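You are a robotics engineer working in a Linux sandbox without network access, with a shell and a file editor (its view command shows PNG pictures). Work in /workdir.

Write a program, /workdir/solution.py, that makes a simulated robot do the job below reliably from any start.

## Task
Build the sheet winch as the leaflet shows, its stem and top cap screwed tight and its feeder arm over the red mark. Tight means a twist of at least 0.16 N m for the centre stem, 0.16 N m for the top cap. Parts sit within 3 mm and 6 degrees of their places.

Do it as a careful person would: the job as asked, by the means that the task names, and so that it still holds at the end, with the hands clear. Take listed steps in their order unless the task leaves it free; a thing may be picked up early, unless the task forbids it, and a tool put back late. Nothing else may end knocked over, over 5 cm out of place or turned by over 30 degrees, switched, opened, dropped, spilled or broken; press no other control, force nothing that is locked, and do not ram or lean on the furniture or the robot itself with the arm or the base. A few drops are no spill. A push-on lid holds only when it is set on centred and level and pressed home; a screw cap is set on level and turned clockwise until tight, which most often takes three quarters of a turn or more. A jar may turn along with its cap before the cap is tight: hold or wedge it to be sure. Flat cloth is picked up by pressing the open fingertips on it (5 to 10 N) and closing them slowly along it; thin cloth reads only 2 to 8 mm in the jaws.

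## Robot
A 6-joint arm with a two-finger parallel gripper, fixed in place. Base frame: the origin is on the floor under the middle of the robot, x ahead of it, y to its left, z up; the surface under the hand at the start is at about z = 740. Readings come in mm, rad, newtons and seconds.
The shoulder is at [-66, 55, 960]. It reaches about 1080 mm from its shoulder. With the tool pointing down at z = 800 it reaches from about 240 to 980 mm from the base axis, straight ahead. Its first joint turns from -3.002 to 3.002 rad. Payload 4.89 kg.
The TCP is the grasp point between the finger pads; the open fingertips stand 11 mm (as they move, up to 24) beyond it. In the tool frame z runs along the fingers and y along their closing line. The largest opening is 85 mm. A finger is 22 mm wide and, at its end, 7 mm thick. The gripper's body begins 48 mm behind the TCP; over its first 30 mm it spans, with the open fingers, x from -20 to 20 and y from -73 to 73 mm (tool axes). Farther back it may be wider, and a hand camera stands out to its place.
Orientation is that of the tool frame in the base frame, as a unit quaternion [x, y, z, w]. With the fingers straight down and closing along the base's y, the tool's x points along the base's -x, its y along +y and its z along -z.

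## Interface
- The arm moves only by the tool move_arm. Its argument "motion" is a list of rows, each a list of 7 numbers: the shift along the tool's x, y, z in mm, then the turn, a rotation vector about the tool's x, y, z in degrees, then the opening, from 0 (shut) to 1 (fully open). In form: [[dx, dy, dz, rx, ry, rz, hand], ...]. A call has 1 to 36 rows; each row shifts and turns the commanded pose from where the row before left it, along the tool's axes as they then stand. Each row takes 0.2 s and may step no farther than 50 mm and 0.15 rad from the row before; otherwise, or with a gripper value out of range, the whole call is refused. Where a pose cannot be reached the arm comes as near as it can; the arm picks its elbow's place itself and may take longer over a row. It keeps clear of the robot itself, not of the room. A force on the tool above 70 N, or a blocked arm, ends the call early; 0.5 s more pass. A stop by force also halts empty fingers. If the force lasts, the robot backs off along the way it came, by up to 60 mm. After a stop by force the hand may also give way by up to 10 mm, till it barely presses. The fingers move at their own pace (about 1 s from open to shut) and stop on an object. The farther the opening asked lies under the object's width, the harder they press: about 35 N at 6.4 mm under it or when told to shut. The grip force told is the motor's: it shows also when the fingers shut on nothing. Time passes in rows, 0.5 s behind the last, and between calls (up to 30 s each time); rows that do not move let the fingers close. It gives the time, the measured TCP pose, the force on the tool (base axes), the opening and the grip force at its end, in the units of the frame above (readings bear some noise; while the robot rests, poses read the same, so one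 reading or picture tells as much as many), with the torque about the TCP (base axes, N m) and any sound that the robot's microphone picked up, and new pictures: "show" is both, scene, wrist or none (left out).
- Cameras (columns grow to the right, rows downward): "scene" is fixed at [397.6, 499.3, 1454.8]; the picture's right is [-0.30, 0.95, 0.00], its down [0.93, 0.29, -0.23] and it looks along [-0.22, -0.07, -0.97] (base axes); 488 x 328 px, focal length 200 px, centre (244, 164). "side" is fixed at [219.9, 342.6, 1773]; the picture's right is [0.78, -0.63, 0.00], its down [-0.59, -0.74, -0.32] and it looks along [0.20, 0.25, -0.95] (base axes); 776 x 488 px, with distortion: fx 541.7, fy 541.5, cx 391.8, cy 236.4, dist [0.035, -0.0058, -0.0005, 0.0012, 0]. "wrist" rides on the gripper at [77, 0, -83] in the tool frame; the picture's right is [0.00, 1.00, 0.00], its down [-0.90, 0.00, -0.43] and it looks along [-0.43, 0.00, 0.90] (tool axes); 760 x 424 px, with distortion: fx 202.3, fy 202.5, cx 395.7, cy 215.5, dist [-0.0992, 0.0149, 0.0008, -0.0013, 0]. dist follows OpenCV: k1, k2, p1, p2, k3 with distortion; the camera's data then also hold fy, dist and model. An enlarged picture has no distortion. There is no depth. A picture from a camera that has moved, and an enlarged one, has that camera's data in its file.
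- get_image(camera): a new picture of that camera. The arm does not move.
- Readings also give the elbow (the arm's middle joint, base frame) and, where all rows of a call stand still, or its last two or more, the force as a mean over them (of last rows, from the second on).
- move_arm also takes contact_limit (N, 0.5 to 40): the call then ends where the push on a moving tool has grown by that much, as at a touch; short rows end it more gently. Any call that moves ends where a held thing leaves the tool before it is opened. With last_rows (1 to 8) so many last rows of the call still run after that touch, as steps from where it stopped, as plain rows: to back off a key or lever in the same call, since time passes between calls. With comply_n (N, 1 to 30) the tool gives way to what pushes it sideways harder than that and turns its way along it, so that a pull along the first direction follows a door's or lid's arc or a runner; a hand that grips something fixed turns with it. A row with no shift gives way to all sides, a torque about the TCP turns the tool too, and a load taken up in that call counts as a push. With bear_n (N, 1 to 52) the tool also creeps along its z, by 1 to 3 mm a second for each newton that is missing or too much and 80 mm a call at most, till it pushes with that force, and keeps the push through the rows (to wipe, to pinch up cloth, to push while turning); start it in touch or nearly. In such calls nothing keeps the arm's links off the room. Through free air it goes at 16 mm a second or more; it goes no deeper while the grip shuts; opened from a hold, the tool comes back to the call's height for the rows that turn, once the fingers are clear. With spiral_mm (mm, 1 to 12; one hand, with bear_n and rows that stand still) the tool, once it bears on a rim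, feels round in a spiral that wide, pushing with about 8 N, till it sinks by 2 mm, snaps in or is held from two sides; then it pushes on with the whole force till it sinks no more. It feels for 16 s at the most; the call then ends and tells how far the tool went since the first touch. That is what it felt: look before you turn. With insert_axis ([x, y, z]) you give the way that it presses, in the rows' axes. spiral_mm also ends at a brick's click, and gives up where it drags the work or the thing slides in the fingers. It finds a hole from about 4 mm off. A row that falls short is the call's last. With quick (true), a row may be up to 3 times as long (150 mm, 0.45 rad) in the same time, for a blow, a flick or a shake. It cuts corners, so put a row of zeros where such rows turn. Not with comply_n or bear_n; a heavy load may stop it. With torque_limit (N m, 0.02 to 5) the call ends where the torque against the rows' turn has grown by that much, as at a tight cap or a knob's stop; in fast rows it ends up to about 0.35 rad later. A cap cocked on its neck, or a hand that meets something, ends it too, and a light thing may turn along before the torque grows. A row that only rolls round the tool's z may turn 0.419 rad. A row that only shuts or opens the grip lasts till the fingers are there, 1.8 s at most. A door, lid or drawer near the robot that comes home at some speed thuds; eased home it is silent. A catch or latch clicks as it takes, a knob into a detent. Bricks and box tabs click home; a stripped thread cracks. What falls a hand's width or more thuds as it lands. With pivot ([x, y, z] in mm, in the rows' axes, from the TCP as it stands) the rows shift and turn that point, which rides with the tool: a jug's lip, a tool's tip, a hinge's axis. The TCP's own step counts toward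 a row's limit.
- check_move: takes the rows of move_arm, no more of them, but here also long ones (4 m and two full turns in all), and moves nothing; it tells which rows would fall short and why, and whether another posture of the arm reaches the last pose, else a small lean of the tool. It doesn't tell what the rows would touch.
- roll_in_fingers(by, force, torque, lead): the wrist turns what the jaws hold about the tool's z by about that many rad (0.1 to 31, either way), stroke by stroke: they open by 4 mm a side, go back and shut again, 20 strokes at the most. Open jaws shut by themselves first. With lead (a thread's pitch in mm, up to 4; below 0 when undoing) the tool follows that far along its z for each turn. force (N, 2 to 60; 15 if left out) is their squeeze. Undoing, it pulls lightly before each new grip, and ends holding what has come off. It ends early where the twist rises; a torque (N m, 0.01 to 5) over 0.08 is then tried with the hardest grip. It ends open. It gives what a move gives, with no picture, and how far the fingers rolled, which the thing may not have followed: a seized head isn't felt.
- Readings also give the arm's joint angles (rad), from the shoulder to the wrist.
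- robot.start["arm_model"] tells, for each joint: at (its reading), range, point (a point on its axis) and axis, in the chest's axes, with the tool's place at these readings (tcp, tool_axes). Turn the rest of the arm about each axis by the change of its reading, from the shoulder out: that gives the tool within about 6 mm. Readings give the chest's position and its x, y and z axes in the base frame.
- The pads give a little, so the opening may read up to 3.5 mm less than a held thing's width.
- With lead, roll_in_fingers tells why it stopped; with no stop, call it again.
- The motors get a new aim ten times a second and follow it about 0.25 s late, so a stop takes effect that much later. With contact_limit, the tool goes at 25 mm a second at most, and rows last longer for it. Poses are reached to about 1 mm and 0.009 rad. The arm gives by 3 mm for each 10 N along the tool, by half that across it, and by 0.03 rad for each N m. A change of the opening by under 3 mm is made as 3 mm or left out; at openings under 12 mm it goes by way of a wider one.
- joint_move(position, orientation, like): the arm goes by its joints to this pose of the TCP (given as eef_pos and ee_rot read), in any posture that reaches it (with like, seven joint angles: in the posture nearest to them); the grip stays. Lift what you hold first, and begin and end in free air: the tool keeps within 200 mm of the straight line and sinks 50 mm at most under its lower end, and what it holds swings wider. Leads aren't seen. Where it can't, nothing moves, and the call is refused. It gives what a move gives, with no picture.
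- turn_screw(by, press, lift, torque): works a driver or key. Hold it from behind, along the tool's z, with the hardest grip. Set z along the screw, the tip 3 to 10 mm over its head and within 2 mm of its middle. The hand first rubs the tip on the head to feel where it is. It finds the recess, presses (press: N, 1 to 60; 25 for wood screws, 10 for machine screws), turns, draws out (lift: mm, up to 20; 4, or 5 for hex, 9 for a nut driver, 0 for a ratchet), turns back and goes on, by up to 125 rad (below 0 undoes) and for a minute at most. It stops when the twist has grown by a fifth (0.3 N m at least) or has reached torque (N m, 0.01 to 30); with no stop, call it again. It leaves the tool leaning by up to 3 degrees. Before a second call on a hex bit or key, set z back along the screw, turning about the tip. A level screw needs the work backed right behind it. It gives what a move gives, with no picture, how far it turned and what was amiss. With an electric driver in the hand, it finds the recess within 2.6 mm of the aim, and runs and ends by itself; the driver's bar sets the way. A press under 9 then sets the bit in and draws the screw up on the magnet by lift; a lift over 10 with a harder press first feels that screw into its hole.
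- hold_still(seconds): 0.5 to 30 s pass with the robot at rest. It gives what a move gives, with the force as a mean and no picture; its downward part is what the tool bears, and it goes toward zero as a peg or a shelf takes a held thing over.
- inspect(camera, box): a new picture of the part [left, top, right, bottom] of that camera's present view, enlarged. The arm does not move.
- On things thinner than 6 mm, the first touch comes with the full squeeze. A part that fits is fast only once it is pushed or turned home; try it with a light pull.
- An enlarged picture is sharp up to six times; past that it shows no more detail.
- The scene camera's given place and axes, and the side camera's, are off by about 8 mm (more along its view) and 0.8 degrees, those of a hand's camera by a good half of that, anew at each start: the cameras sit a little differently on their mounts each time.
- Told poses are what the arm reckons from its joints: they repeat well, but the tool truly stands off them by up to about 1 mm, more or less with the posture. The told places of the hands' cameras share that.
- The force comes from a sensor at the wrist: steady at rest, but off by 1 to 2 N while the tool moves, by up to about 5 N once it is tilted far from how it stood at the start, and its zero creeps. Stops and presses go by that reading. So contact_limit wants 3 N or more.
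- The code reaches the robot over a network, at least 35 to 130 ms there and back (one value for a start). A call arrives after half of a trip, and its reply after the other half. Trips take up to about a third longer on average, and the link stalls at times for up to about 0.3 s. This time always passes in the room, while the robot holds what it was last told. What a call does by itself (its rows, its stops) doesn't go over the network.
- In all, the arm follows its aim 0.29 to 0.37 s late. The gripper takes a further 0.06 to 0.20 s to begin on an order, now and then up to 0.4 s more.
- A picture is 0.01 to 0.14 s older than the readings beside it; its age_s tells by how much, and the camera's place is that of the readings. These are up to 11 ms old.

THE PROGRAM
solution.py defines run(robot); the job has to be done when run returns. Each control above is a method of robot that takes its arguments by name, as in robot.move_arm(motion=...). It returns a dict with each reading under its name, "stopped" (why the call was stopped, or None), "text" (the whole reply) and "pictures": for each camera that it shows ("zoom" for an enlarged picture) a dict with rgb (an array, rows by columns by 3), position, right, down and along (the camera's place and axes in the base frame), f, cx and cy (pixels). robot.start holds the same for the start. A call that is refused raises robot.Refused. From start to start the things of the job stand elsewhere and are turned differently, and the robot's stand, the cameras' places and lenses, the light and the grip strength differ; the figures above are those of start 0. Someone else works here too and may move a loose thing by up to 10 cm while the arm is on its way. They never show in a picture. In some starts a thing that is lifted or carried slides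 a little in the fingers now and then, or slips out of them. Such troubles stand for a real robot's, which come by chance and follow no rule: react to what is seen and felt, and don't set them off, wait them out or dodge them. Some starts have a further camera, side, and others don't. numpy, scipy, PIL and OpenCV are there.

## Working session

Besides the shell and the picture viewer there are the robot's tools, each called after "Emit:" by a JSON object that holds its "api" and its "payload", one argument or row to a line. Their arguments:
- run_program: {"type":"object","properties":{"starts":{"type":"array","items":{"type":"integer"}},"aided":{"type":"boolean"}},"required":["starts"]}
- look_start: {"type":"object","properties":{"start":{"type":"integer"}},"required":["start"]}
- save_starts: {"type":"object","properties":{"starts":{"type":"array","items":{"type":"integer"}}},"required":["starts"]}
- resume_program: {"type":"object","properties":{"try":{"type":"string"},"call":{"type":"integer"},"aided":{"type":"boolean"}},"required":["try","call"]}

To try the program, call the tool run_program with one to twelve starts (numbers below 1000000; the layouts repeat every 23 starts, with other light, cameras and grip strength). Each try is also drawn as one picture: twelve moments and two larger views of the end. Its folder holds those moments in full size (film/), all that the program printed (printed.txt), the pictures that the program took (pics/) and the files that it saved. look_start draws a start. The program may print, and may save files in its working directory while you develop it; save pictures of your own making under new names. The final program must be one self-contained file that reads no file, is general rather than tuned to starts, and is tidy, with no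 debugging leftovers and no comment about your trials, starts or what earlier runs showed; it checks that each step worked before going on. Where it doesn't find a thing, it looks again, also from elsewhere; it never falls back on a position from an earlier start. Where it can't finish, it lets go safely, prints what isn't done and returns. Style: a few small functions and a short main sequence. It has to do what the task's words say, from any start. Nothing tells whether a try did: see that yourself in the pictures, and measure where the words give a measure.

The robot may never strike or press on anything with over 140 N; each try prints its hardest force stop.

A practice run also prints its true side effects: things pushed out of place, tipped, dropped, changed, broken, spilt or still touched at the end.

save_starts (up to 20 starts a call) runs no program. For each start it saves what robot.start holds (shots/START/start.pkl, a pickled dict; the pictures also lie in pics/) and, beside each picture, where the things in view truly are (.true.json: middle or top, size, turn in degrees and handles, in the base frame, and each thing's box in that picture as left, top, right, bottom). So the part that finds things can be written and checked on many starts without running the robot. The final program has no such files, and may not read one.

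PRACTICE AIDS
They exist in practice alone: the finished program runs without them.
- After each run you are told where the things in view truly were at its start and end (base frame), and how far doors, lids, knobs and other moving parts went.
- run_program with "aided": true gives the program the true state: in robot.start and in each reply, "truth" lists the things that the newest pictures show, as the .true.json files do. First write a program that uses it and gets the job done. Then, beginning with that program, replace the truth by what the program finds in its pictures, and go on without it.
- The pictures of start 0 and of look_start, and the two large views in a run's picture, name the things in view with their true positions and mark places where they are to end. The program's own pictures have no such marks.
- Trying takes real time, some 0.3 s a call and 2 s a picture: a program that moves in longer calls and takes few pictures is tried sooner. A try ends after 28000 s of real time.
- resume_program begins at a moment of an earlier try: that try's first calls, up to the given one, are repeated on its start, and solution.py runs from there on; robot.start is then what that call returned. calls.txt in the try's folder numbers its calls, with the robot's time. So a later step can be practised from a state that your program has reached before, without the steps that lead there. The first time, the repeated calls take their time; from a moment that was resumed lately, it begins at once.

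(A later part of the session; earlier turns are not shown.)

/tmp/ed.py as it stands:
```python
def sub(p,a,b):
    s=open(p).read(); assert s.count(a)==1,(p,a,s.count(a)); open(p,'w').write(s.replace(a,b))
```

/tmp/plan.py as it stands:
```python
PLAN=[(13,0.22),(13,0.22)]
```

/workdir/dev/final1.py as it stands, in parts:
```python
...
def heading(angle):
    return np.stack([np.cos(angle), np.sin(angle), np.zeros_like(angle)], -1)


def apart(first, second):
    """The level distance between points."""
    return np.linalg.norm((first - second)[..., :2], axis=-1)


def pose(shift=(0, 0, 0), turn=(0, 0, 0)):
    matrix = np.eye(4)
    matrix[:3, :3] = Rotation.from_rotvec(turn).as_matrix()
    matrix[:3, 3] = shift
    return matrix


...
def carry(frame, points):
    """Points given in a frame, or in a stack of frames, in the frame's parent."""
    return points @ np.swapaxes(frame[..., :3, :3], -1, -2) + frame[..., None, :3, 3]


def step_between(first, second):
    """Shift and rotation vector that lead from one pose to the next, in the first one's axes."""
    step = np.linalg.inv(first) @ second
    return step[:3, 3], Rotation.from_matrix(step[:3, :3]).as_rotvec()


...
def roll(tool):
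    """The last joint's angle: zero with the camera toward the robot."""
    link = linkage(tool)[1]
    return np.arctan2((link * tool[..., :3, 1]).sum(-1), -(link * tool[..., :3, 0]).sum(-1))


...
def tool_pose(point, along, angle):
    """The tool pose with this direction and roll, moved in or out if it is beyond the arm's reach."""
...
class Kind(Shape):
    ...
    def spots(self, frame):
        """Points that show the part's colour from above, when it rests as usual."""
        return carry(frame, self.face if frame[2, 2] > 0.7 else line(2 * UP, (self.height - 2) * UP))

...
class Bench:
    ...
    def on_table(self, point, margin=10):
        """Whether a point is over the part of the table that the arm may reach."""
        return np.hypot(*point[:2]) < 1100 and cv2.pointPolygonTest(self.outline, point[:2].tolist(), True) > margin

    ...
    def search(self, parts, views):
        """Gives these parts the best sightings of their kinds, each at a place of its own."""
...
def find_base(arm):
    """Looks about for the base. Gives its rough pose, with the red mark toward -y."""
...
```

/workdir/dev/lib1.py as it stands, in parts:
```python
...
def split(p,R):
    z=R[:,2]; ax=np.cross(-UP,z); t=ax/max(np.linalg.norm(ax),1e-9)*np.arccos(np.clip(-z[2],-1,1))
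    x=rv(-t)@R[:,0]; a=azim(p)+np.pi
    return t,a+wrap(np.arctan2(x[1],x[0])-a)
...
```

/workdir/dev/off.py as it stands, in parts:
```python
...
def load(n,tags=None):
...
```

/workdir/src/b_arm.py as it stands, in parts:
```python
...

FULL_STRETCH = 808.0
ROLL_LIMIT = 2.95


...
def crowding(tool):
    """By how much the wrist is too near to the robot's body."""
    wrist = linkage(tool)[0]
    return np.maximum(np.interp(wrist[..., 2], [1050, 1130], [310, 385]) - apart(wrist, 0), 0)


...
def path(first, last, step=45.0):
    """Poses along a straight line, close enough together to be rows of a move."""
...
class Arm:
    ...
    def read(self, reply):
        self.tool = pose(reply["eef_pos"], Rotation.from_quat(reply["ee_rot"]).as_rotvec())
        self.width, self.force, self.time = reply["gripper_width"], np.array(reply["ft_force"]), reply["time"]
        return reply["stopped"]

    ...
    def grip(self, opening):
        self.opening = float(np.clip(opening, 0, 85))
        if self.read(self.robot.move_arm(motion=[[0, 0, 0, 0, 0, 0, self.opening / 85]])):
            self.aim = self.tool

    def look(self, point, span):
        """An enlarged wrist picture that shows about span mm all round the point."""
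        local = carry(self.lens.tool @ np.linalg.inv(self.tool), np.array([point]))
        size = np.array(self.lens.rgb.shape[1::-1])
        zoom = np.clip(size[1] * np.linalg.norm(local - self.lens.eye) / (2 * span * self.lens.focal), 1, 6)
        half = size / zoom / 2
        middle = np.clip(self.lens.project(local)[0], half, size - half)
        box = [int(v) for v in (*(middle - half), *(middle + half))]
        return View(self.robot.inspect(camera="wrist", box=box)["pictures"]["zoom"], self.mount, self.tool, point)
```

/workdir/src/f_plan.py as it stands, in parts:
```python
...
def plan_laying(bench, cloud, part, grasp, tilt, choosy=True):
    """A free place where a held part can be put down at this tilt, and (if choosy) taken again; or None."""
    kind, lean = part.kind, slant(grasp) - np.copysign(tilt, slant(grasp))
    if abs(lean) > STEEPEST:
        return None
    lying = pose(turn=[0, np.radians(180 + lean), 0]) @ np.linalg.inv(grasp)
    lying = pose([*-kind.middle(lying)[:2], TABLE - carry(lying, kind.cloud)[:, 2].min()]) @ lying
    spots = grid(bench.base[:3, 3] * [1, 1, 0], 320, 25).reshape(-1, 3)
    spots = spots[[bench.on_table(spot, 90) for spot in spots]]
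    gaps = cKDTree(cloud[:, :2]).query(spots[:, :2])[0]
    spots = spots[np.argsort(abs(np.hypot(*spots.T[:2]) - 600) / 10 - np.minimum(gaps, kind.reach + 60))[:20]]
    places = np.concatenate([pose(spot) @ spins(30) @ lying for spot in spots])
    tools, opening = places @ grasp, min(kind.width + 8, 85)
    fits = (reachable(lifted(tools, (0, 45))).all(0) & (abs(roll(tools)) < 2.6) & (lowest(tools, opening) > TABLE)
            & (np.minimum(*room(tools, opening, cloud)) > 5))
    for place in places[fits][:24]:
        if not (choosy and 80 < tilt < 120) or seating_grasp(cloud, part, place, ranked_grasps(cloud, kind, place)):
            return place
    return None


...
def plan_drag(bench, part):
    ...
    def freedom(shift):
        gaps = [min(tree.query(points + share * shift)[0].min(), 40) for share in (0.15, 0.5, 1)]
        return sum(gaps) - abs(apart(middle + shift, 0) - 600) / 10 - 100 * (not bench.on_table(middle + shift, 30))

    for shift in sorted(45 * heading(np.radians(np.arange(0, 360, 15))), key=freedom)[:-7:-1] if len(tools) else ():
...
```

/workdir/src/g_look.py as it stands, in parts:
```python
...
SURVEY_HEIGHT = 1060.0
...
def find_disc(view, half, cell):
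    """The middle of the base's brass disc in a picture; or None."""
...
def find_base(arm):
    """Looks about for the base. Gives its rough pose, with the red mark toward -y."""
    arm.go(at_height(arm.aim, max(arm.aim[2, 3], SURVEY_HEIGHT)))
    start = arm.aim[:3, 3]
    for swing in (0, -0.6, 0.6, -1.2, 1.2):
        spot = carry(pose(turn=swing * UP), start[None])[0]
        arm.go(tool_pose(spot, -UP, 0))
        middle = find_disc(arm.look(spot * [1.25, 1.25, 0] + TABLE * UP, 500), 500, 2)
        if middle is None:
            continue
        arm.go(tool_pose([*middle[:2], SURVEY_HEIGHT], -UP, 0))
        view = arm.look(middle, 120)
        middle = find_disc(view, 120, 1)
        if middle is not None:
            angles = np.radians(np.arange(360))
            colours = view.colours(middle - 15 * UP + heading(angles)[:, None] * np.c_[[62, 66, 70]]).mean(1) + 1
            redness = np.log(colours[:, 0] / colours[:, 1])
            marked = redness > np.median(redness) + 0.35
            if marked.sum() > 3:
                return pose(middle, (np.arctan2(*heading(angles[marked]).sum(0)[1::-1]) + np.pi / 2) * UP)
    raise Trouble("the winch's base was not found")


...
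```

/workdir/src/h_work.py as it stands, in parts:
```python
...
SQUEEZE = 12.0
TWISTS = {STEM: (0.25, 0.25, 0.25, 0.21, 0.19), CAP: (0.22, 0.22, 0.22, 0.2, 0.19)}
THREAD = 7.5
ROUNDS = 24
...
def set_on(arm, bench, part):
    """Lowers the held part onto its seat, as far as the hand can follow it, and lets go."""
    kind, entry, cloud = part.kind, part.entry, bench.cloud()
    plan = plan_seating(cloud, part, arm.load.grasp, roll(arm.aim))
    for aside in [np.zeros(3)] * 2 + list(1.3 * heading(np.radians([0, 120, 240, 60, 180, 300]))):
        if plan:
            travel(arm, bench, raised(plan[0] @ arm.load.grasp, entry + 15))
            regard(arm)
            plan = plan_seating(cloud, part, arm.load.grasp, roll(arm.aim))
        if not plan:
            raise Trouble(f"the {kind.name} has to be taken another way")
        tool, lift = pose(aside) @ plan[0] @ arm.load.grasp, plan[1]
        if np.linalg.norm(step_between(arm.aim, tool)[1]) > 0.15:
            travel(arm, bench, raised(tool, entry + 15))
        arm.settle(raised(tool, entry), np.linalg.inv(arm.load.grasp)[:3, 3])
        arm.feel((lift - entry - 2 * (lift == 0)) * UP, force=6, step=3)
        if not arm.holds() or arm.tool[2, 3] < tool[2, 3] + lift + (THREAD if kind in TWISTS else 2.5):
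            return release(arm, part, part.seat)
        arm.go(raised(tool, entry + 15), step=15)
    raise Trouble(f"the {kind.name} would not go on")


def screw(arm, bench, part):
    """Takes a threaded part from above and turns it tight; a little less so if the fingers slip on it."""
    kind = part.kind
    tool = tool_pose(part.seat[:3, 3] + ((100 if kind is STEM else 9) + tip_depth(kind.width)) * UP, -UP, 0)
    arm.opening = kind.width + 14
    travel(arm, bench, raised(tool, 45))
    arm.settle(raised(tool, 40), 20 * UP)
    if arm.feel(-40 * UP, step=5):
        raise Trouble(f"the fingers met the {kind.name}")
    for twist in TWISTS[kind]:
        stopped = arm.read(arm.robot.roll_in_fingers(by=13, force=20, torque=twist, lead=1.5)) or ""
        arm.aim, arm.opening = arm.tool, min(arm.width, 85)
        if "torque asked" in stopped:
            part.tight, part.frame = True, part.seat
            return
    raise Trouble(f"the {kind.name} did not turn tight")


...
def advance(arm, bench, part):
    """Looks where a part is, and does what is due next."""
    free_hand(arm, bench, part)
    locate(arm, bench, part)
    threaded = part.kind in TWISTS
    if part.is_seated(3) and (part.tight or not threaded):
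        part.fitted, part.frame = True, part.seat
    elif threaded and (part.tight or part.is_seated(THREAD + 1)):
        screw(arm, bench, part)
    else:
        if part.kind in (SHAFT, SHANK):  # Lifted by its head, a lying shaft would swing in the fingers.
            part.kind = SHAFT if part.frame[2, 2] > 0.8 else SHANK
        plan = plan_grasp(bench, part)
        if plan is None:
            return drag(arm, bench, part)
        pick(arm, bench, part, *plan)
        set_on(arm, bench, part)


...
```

Emit:
{"api": "resume_program", "payload": {
  "try": "024_start19",
  "call": 550,
  "aided": true
}}

```text
start 19: the program ran to its end; ended at 1213 s after 65 calls; force stops 0; side effects: sheet cap is still touched; picture: runs/026_start19/film.png
truly, at the start (base frame, mm): gear pin middle [433.0, 459.0, 754.0], turned 52.0 degrees; winch gear middle [22.0, 899.0, 747.0], turned 48.0 degrees; gear pin middle [462.0, 560.0, 754.0], turned 19.0 degrees; winch gear middle [303.0, 855.0, 747.0], turned 44.0 degrees; main shaft middle [205.0, 762.0, 807.0], turned -40.0 degrees; drum washer middle [175.0, 596.0, 756.0], turned -38.0 degrees; roller bearing middle [391.0, 646.0, 750.0], turned -63.0 degrees; roller bearing middle [2.0, 807.0, 750.0], turned -78.0 degrees; bearing spacer middle [10.0, 554.0, 746.0], turned 26.0 degrees; ribbed drum middle [668.0, 355.0, 795.0], turned 55.0 degrees; lower jaw middle [235.0, 311.0, 744.0], turned 113.0 degrees; stripper ring middle [448.0, 391.0, 743.0], turned -22.0 degrees; upper jaw middle [398.0, 170.0, 745.0], turned 154.0 degrees; feeder arm middle [569.0, 274.0, 744.0], turned 49.0 degrees; centre stem middle [150.0, 685.0, 760.0], turned 114.0 degrees; top cap middle [476.0, 623.0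, 749.0], turned 130.0 degrees
truly, at the end (base frame, mm): main shaft middle [304.0, 530.0, 837.0], turned -56.0 degrees; ribbed drum middle [304.0, 530.0, 818.0], turned 73.0 degrees; lower jaw middle [304.0, 530.0, 854.0], turned 114.0 degrees; upper jaw middle [304.0, 530.0, 869.0], turned -173.0 degrees; feeder arm middle [296.0, 525.0, 867.0], turned -56.0 degrees; top cap middle [304.0, 530.0, 892.0], turned 118.0 degrees; washer rest middle [175.0, 596.0, 747.0], turned -38.0 degrees; pin stand middle [242.0, 731.0, 749.0], turned -40.0 degrees; arm rest middle [527.0, 442.0, 752.0], turned -45.0 degrees; winch leaflet middle [554.0, 804.0, 873.0], turned -47.0 degrees; stem peg middle [141.0, 863.0, 756.0], turned -45.0 degrees
before [-45.0, 105.0] [0.908, 0.328, 0.0, 1.798, 2.121, 1.569, 0.433]
time: 1176.2
eef_pos: [304.4, 530.7, 912.9]
ee_rot: [0.477, 0.879, -0.002, -0.001]
ft_force: [-0.1, -0.6, 0.2]
mean force: [-0.35, -0.66, 0.13]
wrist_torque: [0.09, -0.02, -0.01]
gripper_width: 64.4
grip_force: 0.0
joint angles: [0.908, 0.328, 0.0, 1.799, 2.122, 1.569, 1.901]
elbow: [139.0, 112.0, 1362.0]
chest position: [0.0, 0.2, 960.0]
chest axes: [[1.0, 0.0, 0.0], [0.0, 1.0, 0.0], [0.0, 0.0, 1.0]]
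fingers rolled: 4.608
strokes: 3
[-45.0, -159.0]
gripped 44.0 32.9 [0.03, 0.01, 0.01] [-45.0, -159.0]
3 [0.06, -0.04, 0.02] [-0.4, -0.9, 2.8] [-45.0, -162.0]
6 [0.05, -0.03, 0.03] [-0.4, -0.9, 2.3] [-45.0, -165.0]
9 [0.0, -0.02, 0.05] [-0.3, -0.4, 2.7] [-45.0, -168.0]
12 [-0.01, -0.04, 0.02] [-0.5, -0.2, 2.8] [-45.0, -171.0]
15 [0.09, -0.06, 0.02] [-0.2, -0.5, -0.2] [-45.0, -174.0]
18 [0.11, -0.09, 0.04] [-0.6, -0.8, 0.0] [-45.0, -177.0]
21 [0.05, -0.06, 0.04] [-0.4, -0.5, -0.5] [-45.0, -180.0]
24 [-0.05, -0.07, 0.04] [-0.5, 0.1, -0.3] [-45.0, 177.0]
27 [0.04, -0.01, 0.04] [0.0, -0.4, 0.2] [-45.0, 174.0]
30 [0.05, -0.02, 0.02] [-0.1, -0.5, -0.2] [-45.0, 171.0]
33 [0.05, -0.03, 0.03] [-0.1, -0.6, -0.2] [-45.0, 168.0]
36 [0.03, -0.04, 0.03] [-0.1, -0.4, -0.1] [-45.0, 165.0]
39 [-0.01, -0.09, 0.04] [-0.5, -0.1, -0.5] [-45.0, 162.0]
42 [0.06, -0.01, 0.03] [0.1, -0.7, -0.5] [-45.0, 159.0]
45 [0.01, -0.1, 0.04] [-0.5, -0.2, -0.2] [-45.0, 156.0]
48 [0.06, -0.03, 0.07] [-0.1, -0.6, -0.4] [-45.0, 153.0]
51 [0.02, -0.06, 0.1] [-0.3, -0.4, -0.1] [-45.0, 150.0]
54 [0.03, -0.07, 0.13] [-0.4, -0.4, 0.0] [-45.0, 148.0]
57 [0.01, -0.06, 0.16] [-0.1, -0.3, 0.0] [-45.0, 145.0]
60 [0.04, -0.04, 0.22] [-0.1, -0.5, -0.1] [-45.0, 142.0]
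63 [0.15, -0.24, 0.21] [-0.3, -0.3, 0.0] [-45.0, 139.0]
66 [0.24, -0.22, 0.25] [-0.5, -1.0, 0.0] [-47.0, 136.0]
69 [0.2, -0.23, 0.27] [-0.6, -1.0, -0.3] [-48.0, 133.0]
72 [0.18, -0.03, 0.24] [0.4, -0.3, -0.3] [-50.0, 130.0]
75 [0.08, -0.05, 0.3] [-0.2, -0.7, -0.4] [-51.0, 127.0]
78 [0.01, -0.04, 0.29] [-0.2, -0.2, -0.3] [-51.0, 124.0]
81 [0.04, -0.06, 0.31] [-0.1, -0.6, -0.1] [-53.0, 121.0]
84 [0.06, 0.0, 0.31] [0.1, -0.8, -0.2] [-56.0, 118.0]
87 [0.01, -0.04, 0.56] [0.0, 0.1, -0.4] [-56.0, 118.0]
```

```bash
cd /workdir; cat > dev/e16.py <<'EOF'
import numpy as np
def yaws(robot):
    o = robot.get_image(camera='scene')
    L = {t['name']: t for t in o.get('truth') or []}
    return [L[k]['yaw'] for k in ('centre stem', 'feeder arm', 'top cap') if k in L]
def tw(robot,n=3): return [robot.hold_still(seconds=0.5)['wrist_torque'][2] for _ in range(n)]
def run(robot):
    print('before', yaws(robot), tw(robot,8))
    for _ in range(3):
        r = robot.roll_in_fingers(by=20, force=FORCE, torque=0.07, lead=1.5)
        print(r['text'][r['text'].find('fingers rolled'):].replace('\n', ' | ')[:200], r['joint angles'] if 'joint angles' in r else '', yaws(robot))
        if r['stopped']: break
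    print(list(r))
    q=[v for k,v in r.items() if 'joint' in k][0][-1]
    n=int(abs(np.degrees(q)+40)/8)+1
    r = robot.move_arm(motion=[[0,0,0,0,0,-(np.degrees(q)+40)/n,r['gripper_width']/85]]*n)
    print('zero', tw(robot,8))
    r = robot.move_arm(motion=[[0,0,0,0,0,0,0]])
    print('gripped', r['gripper_width'], r['grip_force'], r['wrist_torque'])
    for k in range(STEPS):
        r = robot.move_arm(motion=[[0,0,0.0125,0,0,3,0]])
        t=tw(robot)
        print(3*(k+1), r['wrist_torque'][2], t, r['ft_force'], yaws(robot) if k%3==2 else '', r['stopped'] or '', [l for l in r['text'].split('\n') if 'sound' in l] or '')
        if np.mean(t) > GOAL: break
    r = robot.move_arm(motion=[[0,0,0,0,0,0,0.7]])
    print('end', yaws(robot))
EOF
echo "FORCE=20;STEPS=21;GOAL=0.4" > /tmp/plan.py; cat dev/e16.py /tmp/plan.py > solution.py
```

```text
(no output)
```

Emit:
{"api": "resume_program", "payload": {
  "try": "024_start28",
  "call": 171,
  "aided": true
}}

```text
start 28: the program ran to its end; ended at 533 s after 116 calls; force stops 0; side effects: none; picture: runs/027_start28/film.png
truly, at the start (base frame, mm): gear pin middle [455.0, 597.0, 754.0], turned -99.0 degrees; winch gear middle [208.0, 983.0, 747.0], turned 121.0 degrees; gear pin middle [265.0, 777.0, 754.0], turned -93.0 degrees; winch gear middle [5.0, 869.0, 747.0], turned 134.0 degrees; main shaft middle [252.0, 890.0, 807.0], turned -50.0 degrees; drum washer middle [232.0, 703.0, 756.0], turned -42.0 degrees; roller bearing middle [45.0, 790.0, 750.0], turned -41.0 degrees; roller bearing middle [81.0, 515.0, 750.0], turned -52.0 degrees; bearing spacer middle [110.0, 664.0, 746.0], turned 155.0 degrees; ribbed drum middle [629.0, 455.0, 795.0], turned 111.0 degrees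; lower jaw middle [398.0, 293.0, 744.0], turned -2.0 degrees; stripper ring middle [538.0, 233.0, 743.0], turned -6.0 degrees; upper jaw middle [263.0, 419.0, 745.0], turned 28.0 degrees; feeder arm middle [518.0, 389.0, 744.0], turned -59.0 degrees; centre stem middle [13.0, 953.0, 760.0], turned -130.0 degrees; top cap middle [436.0, 689.0, 749.0], turned -66.0 degrees
truly, at the end (base frame, mm): gear pin middle [283.0, 622.0, 766.0], turned -23.0 degrees; winch gear middle [325.0, 580.0, 769.0], turned 165.0 degrees; gear pin middle [325.0, 580.0, 766.0], turned -33.0 degrees; winch gear middle [283.0, 622.0, 769.0], turned 164.0 degrees; main shaft middle [252.0, 890.0, 807.0], turned -50.0 degrees; drum washer middle [232.0, 703.0, 756.0], turned -42.0 degrees; roller bearing middle [45.0, 790.0, 750.0], turned -41.0 degrees; roller bearing middle [81.0, 515.0, 750.0], turned -52.0 degrees; bearing spacer middle [110.0, 664.0, 746.0], turned 155.0 degrees; ribbed drum middle [629.0, 455.0, 795.0], turned 111.0 degrees; lower jaw middle [398.0, 293.0, 744.0], turned -2.0 degrees; stripper ring middle [538.0, 233.0, 743.0], turned -6.0 degrees; upper jaw middle [263.0, 419.0, 745.0], turned 28.0 degrees; feeder arm middle [518.0, 389.0, 744.0], turned -59.0 degrees; centre stem middle [304.0, 601.0, 825.0], turned 151.0 degrees; top cap middle [436.0, 689.0, 749.0], turned -66.0 degrees
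before [142.0, -59.0, -66.0] [0.0, 0.0, 0.0, 0.01, 0.0, 0.0, 0.0, 0.01]
fingers rolled: 18.326 | strokes: 7 [0.981, 0.497, 0.0, 1.632, 2.129, 1.58, 2.609] [172.0, -59.0, -66.0]
fingers rolled: 0.122 | strokes: 2 | stopped: the twist at the wrist rose to the torque asked for [0.979, 0.497, 0.0, 1.632, 2.129, 1.576, -0.349] [156.0, -59.0, -66.0]
['stopped', 'text', 'time', 'eef_pos', 'ee_rot', 'ft_force', 'mean force', 'wrist_torque', 'gripper_width', 'grip_force', 'joint angles', 'elbow', 'chest position', 'chest axes', 'fingers rolled', 'strokes', 'truth', 'pictures']
zero [0.0, -0.01, 0.0, 0.0, -0.01, 0.0, 0.0, 0.01]
gripped 26.6 23.0 [0.03, -0.02, 0.01]
3 0.1 [0.08, 0.08, 0.1] [0.0, -0.1, 0.1]   
6 0.09 [0.09, 0.05, 0.07] [0.3, 0.0, 0.2]   
9 0.15 [0.14, 0.13, 0.13] [0.7, -0.3, 0.3] [156.0, -59.0, -66.0]  
12 0.21 [0.18, 0.21, 0.16] [0.5, 1.0, 0.0]   
15 0.22 [0.22, 0.23, 0.19] [0.7, 0.4, 0.0]   
18 0.17 [0.17, 0.15, 0.14] [0.4, 0.5, 0.4] [151.0, -59.0, -66.0]  
21 0.14 [0.1, 0.1, 0.11] [0.6, -0.2, -0.1]   
24 0.07 [0.08, 0.06, 0.05] [0.8, -0.5, 0.1]   
27 0.16 [0.15, 0.15, 0.14] [0.6, -0.1, -0.2] [151.0, -59.0, -66.0]  
30 0.23 [0.23, 0.2, 0.22] [-0.2, -0.3, -0.2]   
33 0.18 [0.16, 0.13, 0.13] [0.8, -0.2, 0.4]   
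36 0.15 [0.14, 0.14, 0.12] [0.5, -0.2, -0.1] [151.0, -59.0, -66.0]  
39 0.08 [0.07, 0.08, 0.08] [-0.1, -0.3, -0.3]   
42 0.12 [0.11, 0.11, 0.08] [0.2, 0.1, 0.2]   
45 0.19 [0.18, 0.16, 0.18] [0.5, -0.5, 0.4] [151.0, -59.0, -66.0]  
48 0.2 [0.18, 0.17, 0.16] [1.1, 0.4, -0.3]   
51 0.16 [0.12, 0.13, 0.12] [0.1, -0.6, 0.2]   
54 0.1 [0.08, 0.07, 0.06] [0.8, -0.2, 0.2] [151.0, -59.0, -66.0]  
57 0.16 [0.14, 0.17, 0.14] [0.1, -0.7, 0.1]   
60 0.21 [0.21, 0.19, 0.16] [0.0, 0.1, 0.2]   
63 0.21 [0.21, 0.2, 0.19] [0.1, -0.4, -0.3] [151.0, -59.0, -66.0]  
end [151.0, -59.0, -66.0]
```

```bash
cd /workdir; cat > dev/e17.py <<'EOF'
import numpy as np
def yaws(robot):
    o = robot.get_image(camera='scene')
    L = {t['name']: t for t in o.get('truth') or []}
    return [L[k]['yaw'] for k in ('centre stem', 'feeder arm', 'top cap') if k in L]
def run(robot):
    print('before', yaws(robot))
    for by,f,t in PLAN:
        r = robot.roll_in_fingers(by=by, force=f, torque=t, lead=1.5)
        print(by,f,t,r['text'][r['text'].find('fingers rolled'):].replace('\n', ' | ')[:200], r['joint angles'][-1], r['time'], yaws(robot))
EOF
echo "PLAN=[(20,20,0.28),(20,20,0.28),(8,20,0.25),(8,60,0.28)]" > /tmp/plan.py; cat dev/e17.py /tmp/plan.py > solution.py
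```

```text
(no output)
```

Emit:
{"api": "resume_program", "payload": {
  "try": "024_start28",
  "call": 171,
  "aided": true
}}

```text
start 28: the program ran to its end; ended at 565 s after 9 calls; force stops 0; side effects: none; picture: runs/028_start28/film.png
truly, at the start (base frame, mm): gear pin middle [455.0, 597.0, 754.0], turned -99.0 degrees; winch gear middle [208.0, 983.0, 747.0], turned 121.0 degrees; gear pin middle [265.0, 777.0, 754.0], turned -93.0 degrees; winch gear middle [5.0, 869.0, 747.0], turned 134.0 degrees; main shaft middle [252.0, 890.0, 807.0], turned -50.0 degrees; drum washer middle [232.0, 703.0, 756.0], turned -42.0 degrees; roller bearing middle [45.0, 790.0, 750.0], turned -41.0 degrees; roller bearing middle [81.0, 515.0, 750.0], turned -52.0 degrees; bearing spacer middle [110.0, 664.0, 746.0], turned 155.0 degrees; ribbed drum middle [629.0, 455.0, 795.0], turned 111.0 degrees; lower jaw middle [398.0, 293.0, 744.0], turned -2.0 degrees; stripper ring middle [538.0, 233.0, 743.0], turned -6.0 degrees; upper jaw middle [263.0, 419.0, 745.0], turned 28.0 degrees; feeder arm middle [518.0, 389.0, 744.0], turned -59.0 degrees; centre stem middle [13.0, 953.0, 760.0], turned -130.0 degrees; top cap middle [436.0, 689.0, 749.0], turned -66.0 degrees
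truly, at the end (base frame, mm): gear pin middle [283.0, 622.0, 766.0], turned -23.0 degrees; winch gear middle [325.0, 580.0, 769.0], turned 165.0 degrees; winch gear middle [283.0, 622.0, 769.0], turned 164.0 degrees; main shaft middle [252.0, 890.0, 807.0], turned -50.0 degrees; drum washer middle [232.0, 703.0, 756.0], turned -42.0 degrees; roller bearing middle [45.0, 790.0, 750.0], turned -41.0 degrees; roller bearing middle [81.0, 515.0, 750.0], turned -52.0 degrees; bearing spacer middle [110.0, 664.0, 746.0], turned 155.0 degrees; ribbed drum middle [629.0, 455.0, 795.0], turned 111.0 degrees; lower jaw middle [398.0, 293.0, 744.0], turned -2.0 degrees; stripper ring middle [538.0, 233.0, 743.0], turned -6.0 degrees; upper jaw middle [263.0, 419.0, 745.0], turned 28.0 degrees; feeder arm middle [518.0, 389.0, 744.0], turned -59.0 degrees; centre stem middle [304.0, 601.0, 825.0], turned 142.0 degrees; top cap middle [436.0, 689.0, 749.0], turned -66.0 degrees; washer rest middle [232.0, 703.0, 747.0], turned -42.0 degrees
before [142.0, -59.0, -66.0]
20 20 0.28 fingers rolled: 18.326 | strokes: 7 2.609 398.9 [173.0, -59.0, -66.0]
20 20 0.28 fingers rolled: 12.165 | strokes: 6 1.276 469.6 [142.0, -59.0, -66.0]
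8 20 0.25 fingers rolled: 7.994 | strokes: 6 -0.124 527.8 [142.0, -59.0, -66.0]
8 60 0.28 fingers rolled: 7.994 | strokes: 4 1.587 565.2 [142.0, -59.0, -66.0]
```

```bash
cd /workdir; echo "PLAN=[(13,8,0.07),(13,8,0.07),(13,8,0.07),(13,12,0.07)]" > /tmp/plan.py; cat dev/e17.py /tmp/plan.py > solution.py
```

```text
(no output)
```

Emit:
{"api": "resume_program", "payload": {
  "try": "024_start19",
  "call": 549,
  "aided": true
}}

```text
start 19: the program ran to its end; ended at 1226 s after 9 calls; force stops 0; side effects: none; picture: runs/029_start19/film.png
truly, at the start (base frame, mm): gear pin middle [433.0, 459.0, 754.0], turned 52.0 degrees; winch gear middle [22.0, 899.0, 747.0], turned 48.0 degrees; gear pin middle [462.0, 560.0, 754.0], turned 19.0 degrees; winch gear middle [303.0, 855.0, 747.0], turned 44.0 degrees; main shaft middle [205.0, 762.0, 807.0], turned -40.0 degrees; drum washer middle [175.0, 596.0, 756.0], turned -38.0 degrees; roller bearing middle [391.0, 646.0, 750.0], turned -63.0 degrees; roller bearing middle [2.0, 807.0, 750.0], turned -78.0 degrees; bearing spacer middle [10.0, 554.0, 746.0], turned 26.0 degrees; ribbed drum middle [668.0, 355.0, 795.0], turned 55.0 degrees; lower jaw middle [235.0, 311.0, 744.0], turned 113.0 degrees; stripper ring middle [448.0, 391.0, 743.0], turned -22.0 degrees; upper jaw middle [398.0, 170.0, 745.0], turned 154.0 degrees; feeder arm middle [569.0, 274.0, 744.0], turned 49.0 degrees; centre stem middle [150.0, 685.0, 760.0], turned 114.0 degrees; top cap middle [476.0, 623.0, 749.0], turned 130.0 degrees
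truly, at the end (base frame, mm): main shaft middle [304.0, 530.0, 837.0], turned -56.0 degrees; ribbed drum middle [304.0, 530.0, 818.0], turned 83.0 degrees; lower jaw middle [304.0, 530.0, 854.0], turned 125.0 degrees; upper jaw middle [304.0, 530.0, 869.0], turned -162.0 degrees; feeder arm middle [297.0, 523.0, 867.0], turned -45.0 degrees; top cap middle [304.0, 530.0, 892.0], turned 147.0 degrees; washer rest middle [175.0, 596.0, 747.0], turned -38.0 degrees; pin stand middle [242.0, 731.0, 749.0], turned -40.0 degrees; arm rest middle [527.0, 442.0, 752.0], turned -45.0 degrees; winch leaflet middle [554.0, 804.0, 873.0], turned -47.0 degrees; stem peg middle [141.0, 863.0, 756.0], turned -45.0 degrees
before [-45.0, 129.0]
13 8 0.07 fingers rolled: 13.003 | strokes: 6 0.429 1158.8 [-45.0, 105.0]
13 8 0.07 fingers rolled: 5.428 | strokes: 5 | stopped: the twist at the wrist rose to the torque asked for -0.377 1198.7 [-45.0, 150.0]
13 8 0.07 fingers rolled: 0.017 | strokes: 2 | stopped: the twist at the wrist rose to the torque asked for -0.37 1211.8 [-45.0, 148.0]
13 12 0.07 fingers rolled: 0.0 | strokes: 2 | stopped: the twist at the wrist rose to the torque asked for -0.361 1225.4 [-45.0, 147.0]
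```

```bash
cd /workdir; cat > dev/e18.py <<'EOF'

# ---- probe
class Spy:
    def __init__(s,r): s.r=r; s.start=r.start; s.Refused=r.Refused
    def __getattr__(s,k):
        f=getattr(s.r,k)
        def g(**a):
            if k=='move_arm':
                c=s.r.check_move(motion=a['motion']); print('check',len(a['motion']),c['text'][-400:].replace('\n',' | '))
            o=f(**a)
            if k=='move_arm': print('  ->',o['eef_pos'],o['joint angles'],o['elbow'],o['stopped'])
            return o
        return g
_go=Arm.go
def go(self,*g,**k):
    print('go',self.aim[:3,3].round(),[x[:3,3].round() for x in g],'roll',round(float(roll(self.aim)),2)); _go(self,*g,**k)
Arm.go=go
def run(robot):
    print(robot.start['eef_pos'],robot.start['joint angles'],robot.start['chest position'],robot.start['chest axes'])
    arm=Arm(Spy(robot))
    try: print(find_base(arm))
    except Trouble as t: print(t)
EOF
cat src/[a-y]_*.py dev/e18.py > solution.py
```

```text
(no output)
```

Emit:
{"api": "run_program", "payload": {
  "starts": [18],
  "aided": true
}}

```text
start 18: the program ran to its end; ended at 6 s after 7 calls; force stops 0; side effects: none; picture: runs/030_start18/film.png
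truly, at the start (base frame, mm): gear pin middle [318.0, 502.0, 754.0], turned 19.0 degrees; winch gear middle [429.0, 478.0, 747.0], turned 46.0 degrees; gear pin middle [241.0, 557.0, 754.0], turned -108.0 degrees; winch gear middle [329.0, 942.0, 747.0], turned 141.0 degrees; main shaft middle [272.0, 813.0, 807.0], turned -43.0 degrees; drum washer middle [251.0, 729.0, 756.0], turned -37.0 degrees; roller bearing middle [78.0, 737.0, 750.0], turned 153.0 degrees; roller bearing middle [137.0, 694.0, 750.0], turned -103.0 degrees; bearing spacer middle [181.0, 606.0, 746.0], turned 37.0 degrees; ribbed drum middle [832.0, 518.0, 795.0], turned -175.0 degrees; lower jaw middle [499.0, 361.0, 744.0], turned -165.0 degrees; stripper ring middle [623.0, 196.0, 743.0], turned 123.0 degrees; upper jaw middle [569.0, 289.0, 745.0], turned 43.0 degrees; feeder arm middle [499.0, 731.0, 744.0], turned -150.0 degrees; centre stem middle [10.0, 791.0, 760.0], turned -171.0 degrees; top cap middle [388.0, 379.0, 749.0], turned 28.0 degrees
truly, at the end (base frame, mm): gear pin middle [318.0, 502.0, 754.0], turned 19.0 degrees; winch gear middle [429.0, 478.0, 747.0], turned 46.0 degrees; gear pin middle [241.0, 557.0, 754.0], turned -108.0 degrees; winch gear middle [329.0, 942.0, 747.0], turned 141.0 degrees; main shaft middle [272.0, 813.0, 807.0], turned -43.0 degrees; drum washer middle [251.0, 729.0, 756.0], turned -37.0 degrees; roller bearing middle [78.0, 737.0, 750.0], turned 153.0 degrees; roller bearing middle [137.0, 694.0, 750.0], turned -103.0 degrees; bearing spacer middle [181.0, 606.0, 746.0], turned 37.0 degrees; ribbed drum middle [832.0, 518.0, 795.0], turned -175.0 degrees; lower jaw middle [499.0, 361.0, 744.0], turned -165.0 degrees; stripper ring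 middle [623.0, 196.0, 743.0], turned 123.0 degrees; upper jaw middle [569.0, 289.0, 745.0], turned 43.0 degrees; feeder arm middle [499.0, 731.0, 744.0], turned -150.0 degrees; centre stem middle [10.0, 791.0, 760.0], turned -171.0 degrees; top cap middle [388.0, 379.0, 749.0], turned 28.0 degrees
[46.0, 434.5, 1088.1] [1.29, -0.18, 0.0, 1.873, 1.693, 1.571, 1.29] [0.0, -0.1, 959.9] [[1.0, 0.0, 0.0], [0.0, 1.0, 0.0], [0.0, 0.0, 1.0]]
go [  46.  434. 1088.] [array([  46.,  434., 1088.])] roll 1.29
check 2 every row is in reach
  -> [46.0, 434.5, 1088.1] [1.29, -0.18, 0.0, 1.873, 1.693, 1.571, 1.29] [31.9, -71.1, 1377.9] None
go [  46.  434. 1088.] [array([  46.,  434., 1088.])] roll 1.29
check 11 every row is in reach
  -> [45.9, 434.4, 1088.1] [1.288, -0.18, 0.0, 1.873, 1.693, 1.569, 0.002] [31.9, -71.1, 1377.9] None
go [  46.  434. 1088.] [array([ 283.,  333., 1088.])] roll 0.0
check 7 would fall short: row 4 (row 4: the arm would meet the robot's body; short by 35.0 mm and 0.087 rad; another posture of the arm reaches the last pose)
  -> [172.1, 380.1, 1088.1] [0.941, -0.281, 0.0, 1.95, 1.67, 1.573, -0.003] [-15.0, -90.9, 1367.8] None
the arm was stopped on its way
```

```bash
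cd /workdir; cat dev/e12.py; ls runs/030_start18/pics; grep -h '"position"' -A0 start0/pics/*.json | head -3; python - <<'EOF'
import pickle,glob,numpy as np
for f in sorted(glob.glob('shots/*/start.pkl'),key=lambda s:int(s.split('/')[1])):
    s=pickle.load(open(f,'rb')); p=s['eef_pos']; print(f.split('/')[1],p,round(np.hypot(*p[:2])),round(np.degrees(np.arctan2(p[1],p[0]))),s['joint angles'][:4], s['chest position'])
EOF
```

```text
def run(robot):
    import pickle
    arm=Arm(robot); arm.go(tool_pose([400,450,1000],-UP,0)); rng=np.random.default_rng(1); R=[]
    def rows(tools,frm):
        steps=[step_between(a,b) for a,b in zip([frm]+tools,tools)]
        return [[*s.tolist(),*np.degrees(t).tolist(),1] for s,t in steps]
    while len(R)<700:
        az,rad,z=rng.uniform(0,1.7),rng.uniform(330,900),rng.uniform(765,1030)
        lean=np.radians(rng.uniform(30,68) if len(R)%5 else rng.uniform(0,30)); d=rng.uniform(0,6.283)
        if len(R)%5==0: rad=rng.uniform(280,450)
        T=tool_pose([rad*np.cos(az),rad*np.sin(az),z],np.sin(lean)*heading(np.array(d))-np.cos(lean)*UP,rng.uniform(-2.9,2.9))
        if abs(T[2,1])>0.3 or stretch(T)<200: continue
        ends=[np.r_[t[:3,3],t[:3,2],roll(t)] for t in (arm.tool,T)]
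        tools=[tool_pose(v[:3],v[3:6],v[6]) for v in np.linspace(*ends,6)[1:-1]]+[T]
        try: t=robot.check_move(motion=rows(tools,arm.tool))['text']
        except robot.Refused as e: t='refused '+str(e)
        R.append((T,t))
    pickle.dump(R,open('reach.pkl','wb'))
000_scene.json
000_scene.png
000_side.json
000_side.png
000_wrist.json
000_wrist.png
005_zoom.json
005_zoom.png
{"position": [397.6, 499.3, 1454.8], "right": [-0.2972, 0.9548, 0.0], "down": [0.9287, 0.2891, -0.2324], "along": [-0.2219, -0.0691, -0.9726], "f": 200.0, "cx": 244.0, "cy": 164.0, "age_s": 0.103}
--
{"position": [219.9, 342.6, 1773.0], "right": [0.7795, -0.6264, 0.0], "down": [-0.5934, -0.7386, -0.3199], "along": [0.2004, 0.2494, -0.9474], "f": 541.7, "cx": 391.8, "cy": 236.4, "fy": 541.5, "dist": [0.035, -0.0058, -0.0005, 0.0012, 0], "model": "radial", "age_s": 0.08}
0 [114.0, 457.4, 1087.7] 471 76 [1.159, -0.113, 0.0, 1.82] [0.1, 0.1, 960.1]
1 [237.8, 550.1, 1075.2] 599 67 [1.025, 0.178, 0.0, 1.548] [-0.2, -0.2, 960.0]
2 [366.6, 442.8, 1088.8] 575 50 [0.714, 0.079, 0.0, 1.628] [0.2, 0.2, 960.1]
3 [440.8, 296.2, 1093.3] 531 34 [0.379, -0.061, 0.0, 1.756] [0.1, 0.0, 959.8]
4 [410.6, 329.5, 1044.7] 526 39 [0.471, -0.04, 0.0, 1.864] [-0.0, 0.1, 959.8]
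5 [355.4, 489.5, 1057.8] 605 54 [0.791, 0.171, 0.0, 1.604] [-0.0, 0.0, 960.1]
6 [425.2, 459.3, 989.1] 626 47 [0.668, 0.25, 0.0, 1.688] [-0.2, -0.2, 959.9]
7 [339.4, 294.3, 1083.2] 449 41 [0.475, -0.251, 0.0, 1.941] [-0.2, 0.1, 960.0]
8 [295.0, 371.0, 1046.5] 474 52 [0.696, -0.148, 0.0, 1.955] [0.1, 0.0, 960.0]
9 [488.5, -68.6, 1014.7] 493 -8 [-0.473, -0.14, 0.0, 2.033] [0.0, -0.0, 960.1]
10 [581.6, 95.0, 1073.1] 589 9 [-0.075, 0.065, 0.0, 1.682] [-0.1, 0.1, 960.0]
11 [568.1, 221.9, 1022.5] 610 21 [0.168, 0.15, 0.0, 1.719] [0.0, -0.1, 960.0]
```

View /workdir/runs/030_start18/pics/005_zoom.png

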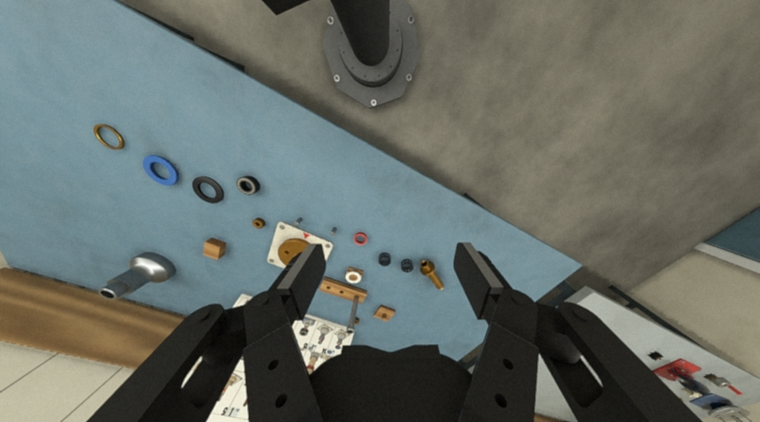

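```bash
cd /workdir; cat > dev/e19.py <<'EOF'

def run(robot):
    arm=Arm(robot); arm.go(tool_pose([*(arm.aim[:2,3]*1.35),1060],-UP,0))
    def rows(tools,frm):
        steps=[step_between(a,b) for a,b in zip([frm]+tools,tools)]
        return [[*s.tolist(),*np.degrees(t).tolist(),1] for s,t in steps]
    globals()['crowding']=lambda t:0
    for z in (770,820,870,920,960,1000,1030,1060,1090):
        out=[]
        for az in range(-30,121,15):
            h=heading(np.radians(az)); radii=list(range(520,250,-10))
            tools=[tool_pose(600*h+z*UP,-UP,0)]+[tool_pose(r*h+z*UP,-UP,0) for r in radii]
            t=robot.check_move(motion=rows(tools,arm.tool))['text']
            import re
            m=re.search(r'fall short: rows? (\d+)',t)
            out.append(([600]+radii)[int(m.group(1))-1] if m else 0)
        print(z,out)
EOF
cat src/[a-y]_*.py dev/e19.py > solution.py
```

```text
(no output)
```

Emit:
{"api": "run_program", "payload": {
  "starts": [18],
  "aided": true
}}

```text
start 18: the program ran to its end; ended at 12 s after 100 calls; force stops 0; side effects: none; picture: runs/031_start18/film.png
truly, at the start (base frame, mm): gear pin middle [318.0, 502.0, 754.0], turned 19.0 degrees; winch gear middle [429.0, 478.0, 747.0], turned 46.0 degrees; gear pin middle [241.0, 557.0, 754.0], turned -108.0 degrees; winch gear middle [329.0, 942.0, 747.0], turned 141.0 degrees; main shaft middle [272.0, 813.0, 807.0], turned -43.0 degrees; drum washer middle [251.0, 729.0, 756.0], turned -37.0 degrees; roller bearing middle [78.0, 737.0, 750.0], turned 153.0 degrees; roller bearing middle [137.0, 694.0, 750.0], turned -103.0 degrees; bearing spacer middle [181.0, 606.0, 746.0], turned 37.0 degrees; ribbed drum middle [832.0, 518.0, 795.0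], turned -175.0 degrees; lower jaw middle [499.0, 361.0, 744.0], turned -165.0 degrees; stripper ring middle [623.0, 196.0, 743.0], turned 123.0 degrees; upper jaw middle [569.0, 289.0, 745.0], turned 43.0 degrees; feeder arm middle [499.0, 731.0, 744.0], turned -150.0 degrees; centre stem middle [10.0, 791.0, 760.0], turned -171.0 degrees; top cap middle [388.0, 379.0, 749.0], turned 28.0 degrees
truly, at the end (base frame, mm): gear pin middle [318.0, 502.0, 754.0], turned 19.0 degrees; winch gear middle [429.0, 478.0, 747.0], turned 46.0 degrees; gear pin middle [241.0, 557.0, 754.0], turned -108.0 degrees; winch gear middle [329.0, 942.0, 747.0], turned 141.0 degrees; main shaft middle [272.0, 813.0, 807.0], turned -43.0 degrees; drum washer middle [251.0, 729.0, 756.0], turned -37.0 degrees; roller bearing middle [78.0, 737.0, 750.0], turned 153.0 degrees; roller bearing middle [137.0, 694.0, 750.0], turned -103.0 degrees; bearing spacer middle [181.0, 606.0, 746.0], turned 37.0 degrees; ribbed drum middle [832.0, 518.0, 795.0], turned -175.0 degrees; lower jaw middle [499.0, 361.0, 744.0], turned -165.0 degrees; stripper ring middle [623.0, 196.0, 743.0], turned 123.0 degrees; upper jaw middle [569.0, 289.0, 745.0], turned 43.0 degrees; feeder arm middle [499.0, 731.0, 744.0], turned -150.0 degrees; centre stem middle [10.0, 791.0, 760.0], turned -171.0 degrees; top cap middle [388.0, 379.0, 749.0], turned 28.0 degrees
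770 [600, 320, 320, 320, 310, 300, 290, 270, 260, 0, 0]
820 [600, 300, 300, 300, 290, 280, 270, 260, 0, 260, 270]
870 [600, 280, 280, 280, 270, 260, 320, 310, 300, 310, 330]
920 [600, 260, 260, 260, 0, 0, 350, 350, 340, 350, 380]
960 [600, 0, 0, 0, 0, 0, 370, 370, 360, 380, 400]
1000 [600, 0, 0, 0, 0, 0, 390, 380, 380, 390, 420]
1030 [600, 0, 0, 0, 0, 0, 400, 390, 390, 400, 430]
1060 [600, 0, 0, 0, 0, 0, 410, 400, 400, 410, 440]
1090 [600, 600, 0, 0, 0, 0, 410, 400, 400, 420, 440]
```

```bash
cd /workdir; cp -r src src_v4; cat /tmp/ed.py; cat dev/off.py; python - <<'EOF'
import sys; sys.path.insert(0,'/tmp')
from ed import sub
sub('src/b_arm.py','np.interp(wrist[..., 2], [1050, 1130], [310, 385])','np.interp(wrist[..., 2], [1050, 1130, 1300], [310, 385, 450])')
sub('src/g_look.py','''    start = arm.aim[:3, 3]
    for swing in (0, -0.6, 0.6, -1.2, 1.2):
        spot = carry(pose(turn=swing * UP), start[None])[0]
        arm.go(tool_pose(spot, -UP, 0))
        middle = find_disc(arm.look(spot * [1.25, 1.25, 0] + TABLE * UP, 500), 500, 2)
''','''    bearing = np.arctan2(*arm.aim[1::-1, 3])
    for spot in MID_REACH * heading(bearing + np.array([0, -0.35, 0.35, -0.8, 0.8])):
        arm.go(tool_pose(spot + SURVEY_HEIGHT * UP, -UP, 0))
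        middle = find_disc(arm.look(spot + TABLE * UP, 500), 500, 2)
''')
sub('src/b_arm.py','FULL_STRETCH = 808.0\n','FULL_STRETCH = 808.0\nMID_REACH = 600.0\n')
sub('src/f_plan.py','abs(np.hypot(*spots.T[:2]) - 600) / 10','abs(apart(spots, 0) - MID_REACH) / 10')
sub('src/f_plan.py','''        return sum(gaps) - abs(apart(middle + shift, 0) - 600) / 10 - 100 * (not bench.on_table(middle + shift, 30))
''','''        end = middle + shift
        return sum(gaps) - abs(apart(end, 0) - MID_REACH) / 10 - 100 * (not bench.on_table(end, 30))
''')
sub('src/b_arm.py','''    def look(self, point, span):''','''    def twist(self):
        """The mean torque about the vertical on the resting tool."""
        return np.mean([self.robot.hold_still(seconds=0.5)["wrist_torque"][2] for _ in range(4)])

    def look(self, point, span):''')
sub('src/h_work.py','''TWISTS = {STEM: (0.25, 0.25, 0.25, 0.21, 0.19), CAP: (0.22, 0.22, 0.22, 0.2, 0.19)}
''','''# How the threaded parts are rolled on: the squeeze in N, and the twist in N m to stop at in each go.
ROLLING = {STEM: (20, (0.28, 0.28, 0.24, 0.21, 0.19)), CAP: (10, (0.07,) * 4)}
CAP_TWIST = 0.2
''')
sub('src/h_work.py','THREAD if kind in TWISTS else','THREAD if kind in ROLLING else')
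sub('src/h_work.py','part.kind in TWISTS','part.kind in ROLLING')
sub('src/h_work.py','''def screw(arm, bench, part):
    """Takes a threaded part from above and turns it tight; a little less so if the fingers slip on it."""
    kind = part.kind
''','''def ease_tight(arm):
    """Turns the cap tight in small steps: twisted harder than the stem, it would take that and the feeder arm along."""
    arm.go(tool_pose(arm.aim[:3, 3], -UP, 0))
    opening, zero = arm.opening, arm.twist()
    arm.grip(0)
    for _ in range(30):
        arm.go(arm.aim @ pose(turn=0.03 * UP))
        twist = arm.twist() - zero
        if twist > CAP_TWIST:
            break
    arm.grip(opening)
    return twist > CAP_TWIST


def screw(arm, bench, part):
    """Takes a threaded part from above and turns it tight, the stem as tight as the fingers can."""
    kind, (squeeze, twists) = part.kind, ROLLING[part.kind]
''')
sub('src/h_work.py','''    for twist in TWISTS[kind]:
        stopped = arm.read(arm.robot.roll_in_fingers(by=13, force=20, torque=twist, lead=1.5)) or ""
        arm.aim, arm.opening = arm.tool, min(arm.width, 85)
        if "torque asked" in stopped:
''','''    for twist in twists:
        stopped = arm.read(arm.robot.roll_in_fingers(by=20, force=squeeze, torque=twist, lead=1.5)) or ""
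        arm.aim, arm.opening = arm.tool, min(arm.width, 85)
        if "torque asked" in stopped and (kind is STEM or ease_tight(arm)):
''')
EOF
```

```text
def sub(p,a,b):
    s=open(p).read(); assert s.count(a)==1,(p,a,s.count(a)); open(p,'w').write(s.replace(a,b))
import sys, glob, pickle, json, time
for f in sorted(glob.glob('/workdir/src/[a-y]_*.py')): exec(compile(open(f).read(), f, 'exec'))
np.set_printoptions(suppress=True,precision=2,linewidth=220)
from PIL import Image
def overlay(view, items, crop=None, scale=1):
    im=np.clip(view.rgb,0,255).astype(np.uint8).copy()
    im=cv2.resize(im,None,fx=scale,fy=scale,interpolation=cv2.INTER_CUBIC)
    for shape,frame in items:
        for e in view.project(carry(frame,shape.edges(frame,view.eye)[0]).mean(1)):
            cv2.circle(im,tuple(np.int32(((e+.5)*scale-.5)*16)),10,(0,255,0),-1,cv2.LINE_AA,4)
    if crop is not None:
        c=((view.project(np.array([crop[0]]))[0]+.5)*scale).astype(int); r=int(crop[1]*scale*view.focal/np.linalg.norm(view.eye-crop[0]))
        im=cv2.getRectSubPix(im,(2*r,2*r),tuple(map(float,c))); im=cv2.resize(im,(crop[2],crop[2]),interpolation=cv2.INTER_AREA)
    return im
def sheet(ims,cols,name='/tmp/m1.png'):
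    h=max(i.shape[0] for i in ims); w=max(i.shape[1] for i in ims); rows=-(-len(ims)//cols)
    out=np.zeros((rows*h,cols*w,3),np.uint8)
    for k,i in enumerate(ims): out[k//cols*h:k//cols*h+i.shape[0],k%cols*w:k%cols*w+i.shape[1]]=i
    Image.fromarray(out).save(name)
def label(im,t):
    im=np.ascontiguousarray(im); cv2.putText(im,t,(3,14),0,.45,(0,0,0),3); cv2.putText(im,t,(3,14),0,.45,(255,255,0),1); return im
def truths(n):
    T={}
    for f in glob.glob(f'/workdir/shots/{n}/pics/*.true.json'):
        for t in json.load(open(f))['things']: T[(t['name'],tuple(t['centre']))]=t
    return list(T.values())
def mkview(pic,tool,mount):
    p=dict(pic); p['rgb']=cv2.imdecode(p['rgb'],1); return View(p,mount,tool)
def load(n,tags=None):
    L=pickle.load(open(f'/workdir/data/s{n}.pkl','rb')); D={}; mount=np.zeros(6)
    try: mount[:]=pickle.load(open(f'/workdir/data/cal{n}.pkl','rb'))[1]
    except Exception: pass
    for tag,pic,tool,extra in L:
        if pic is None: D[tag]=extra
        elif tags is None or tag in tags:
            v=mkview(pic,tool,mount); v.extra=extra; v.target=carry(D['frame'],np.array([[*extra,-15.]]))[0] if tag=='survey' else np.array(extra['centre'],float) if tag=='part' else D['frame'][:3,3] if 'frame' in D else None; D.setdefault(tag,[]).append(v)
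    D['mount']=mount
    return D

NAME={'gear pin':PIN,'winch gear':GEAR,'centre stem':STEM,'main shaft':SHAFT,'drum washer':WASHER,'roller bearing':BEARING,'bearing spacer':SPACER,'ribbed drum':DRUM,'lower jaw':LOWER_JAW,'stripper ring':STRIPPER,'upper jaw':UPPER_JAW,'feeder arm':FEEDER,'top cap':CAP}
def tmid(kind,F): return carry(F,np.array([[10.3,0,-7]]))[0] if kind is FEEDER else kind.middle(F)
def bench_of(n):
    D=load(n,['survey','cal']); B=pickle.load(open(f'/workdir/data/cal{n}.pkl','rb'))[0]
    white=np.median(np.concatenate([v.colours(carry(B,circle(70,-15))[None])[0] for v in D['cal'][:3]]),0)
    return Bench(B,white),D
BY={k.name:k for k in NAME.values()}
def runlog(name):
    L=pickle.load(open(glob.glob(f'/workdir/runs/{name}/log.pkl')[0],'rb'))
    return L
def vw(e):
    p=dict(e['pic']); p['rgb']=cv2.imdecode(p['rgb'],1)[...,::-1]; return View(p,e['mount'],e['tool'],e['target'])
def runbench(L):
    B,w=[e['bench'] for e in L if 'bench' in e][0]; return Bench(B,w)
def bench_at(L,i):
    b=runbench(L); b.outline,b.leaflet,b.blocks=[e['fixed'] for e in L if 'fixed' in e][0]
    for p,(F,f) in zip(b.parts,L[i]['state']): p.frame,p.fitted=F,f
    return b
```

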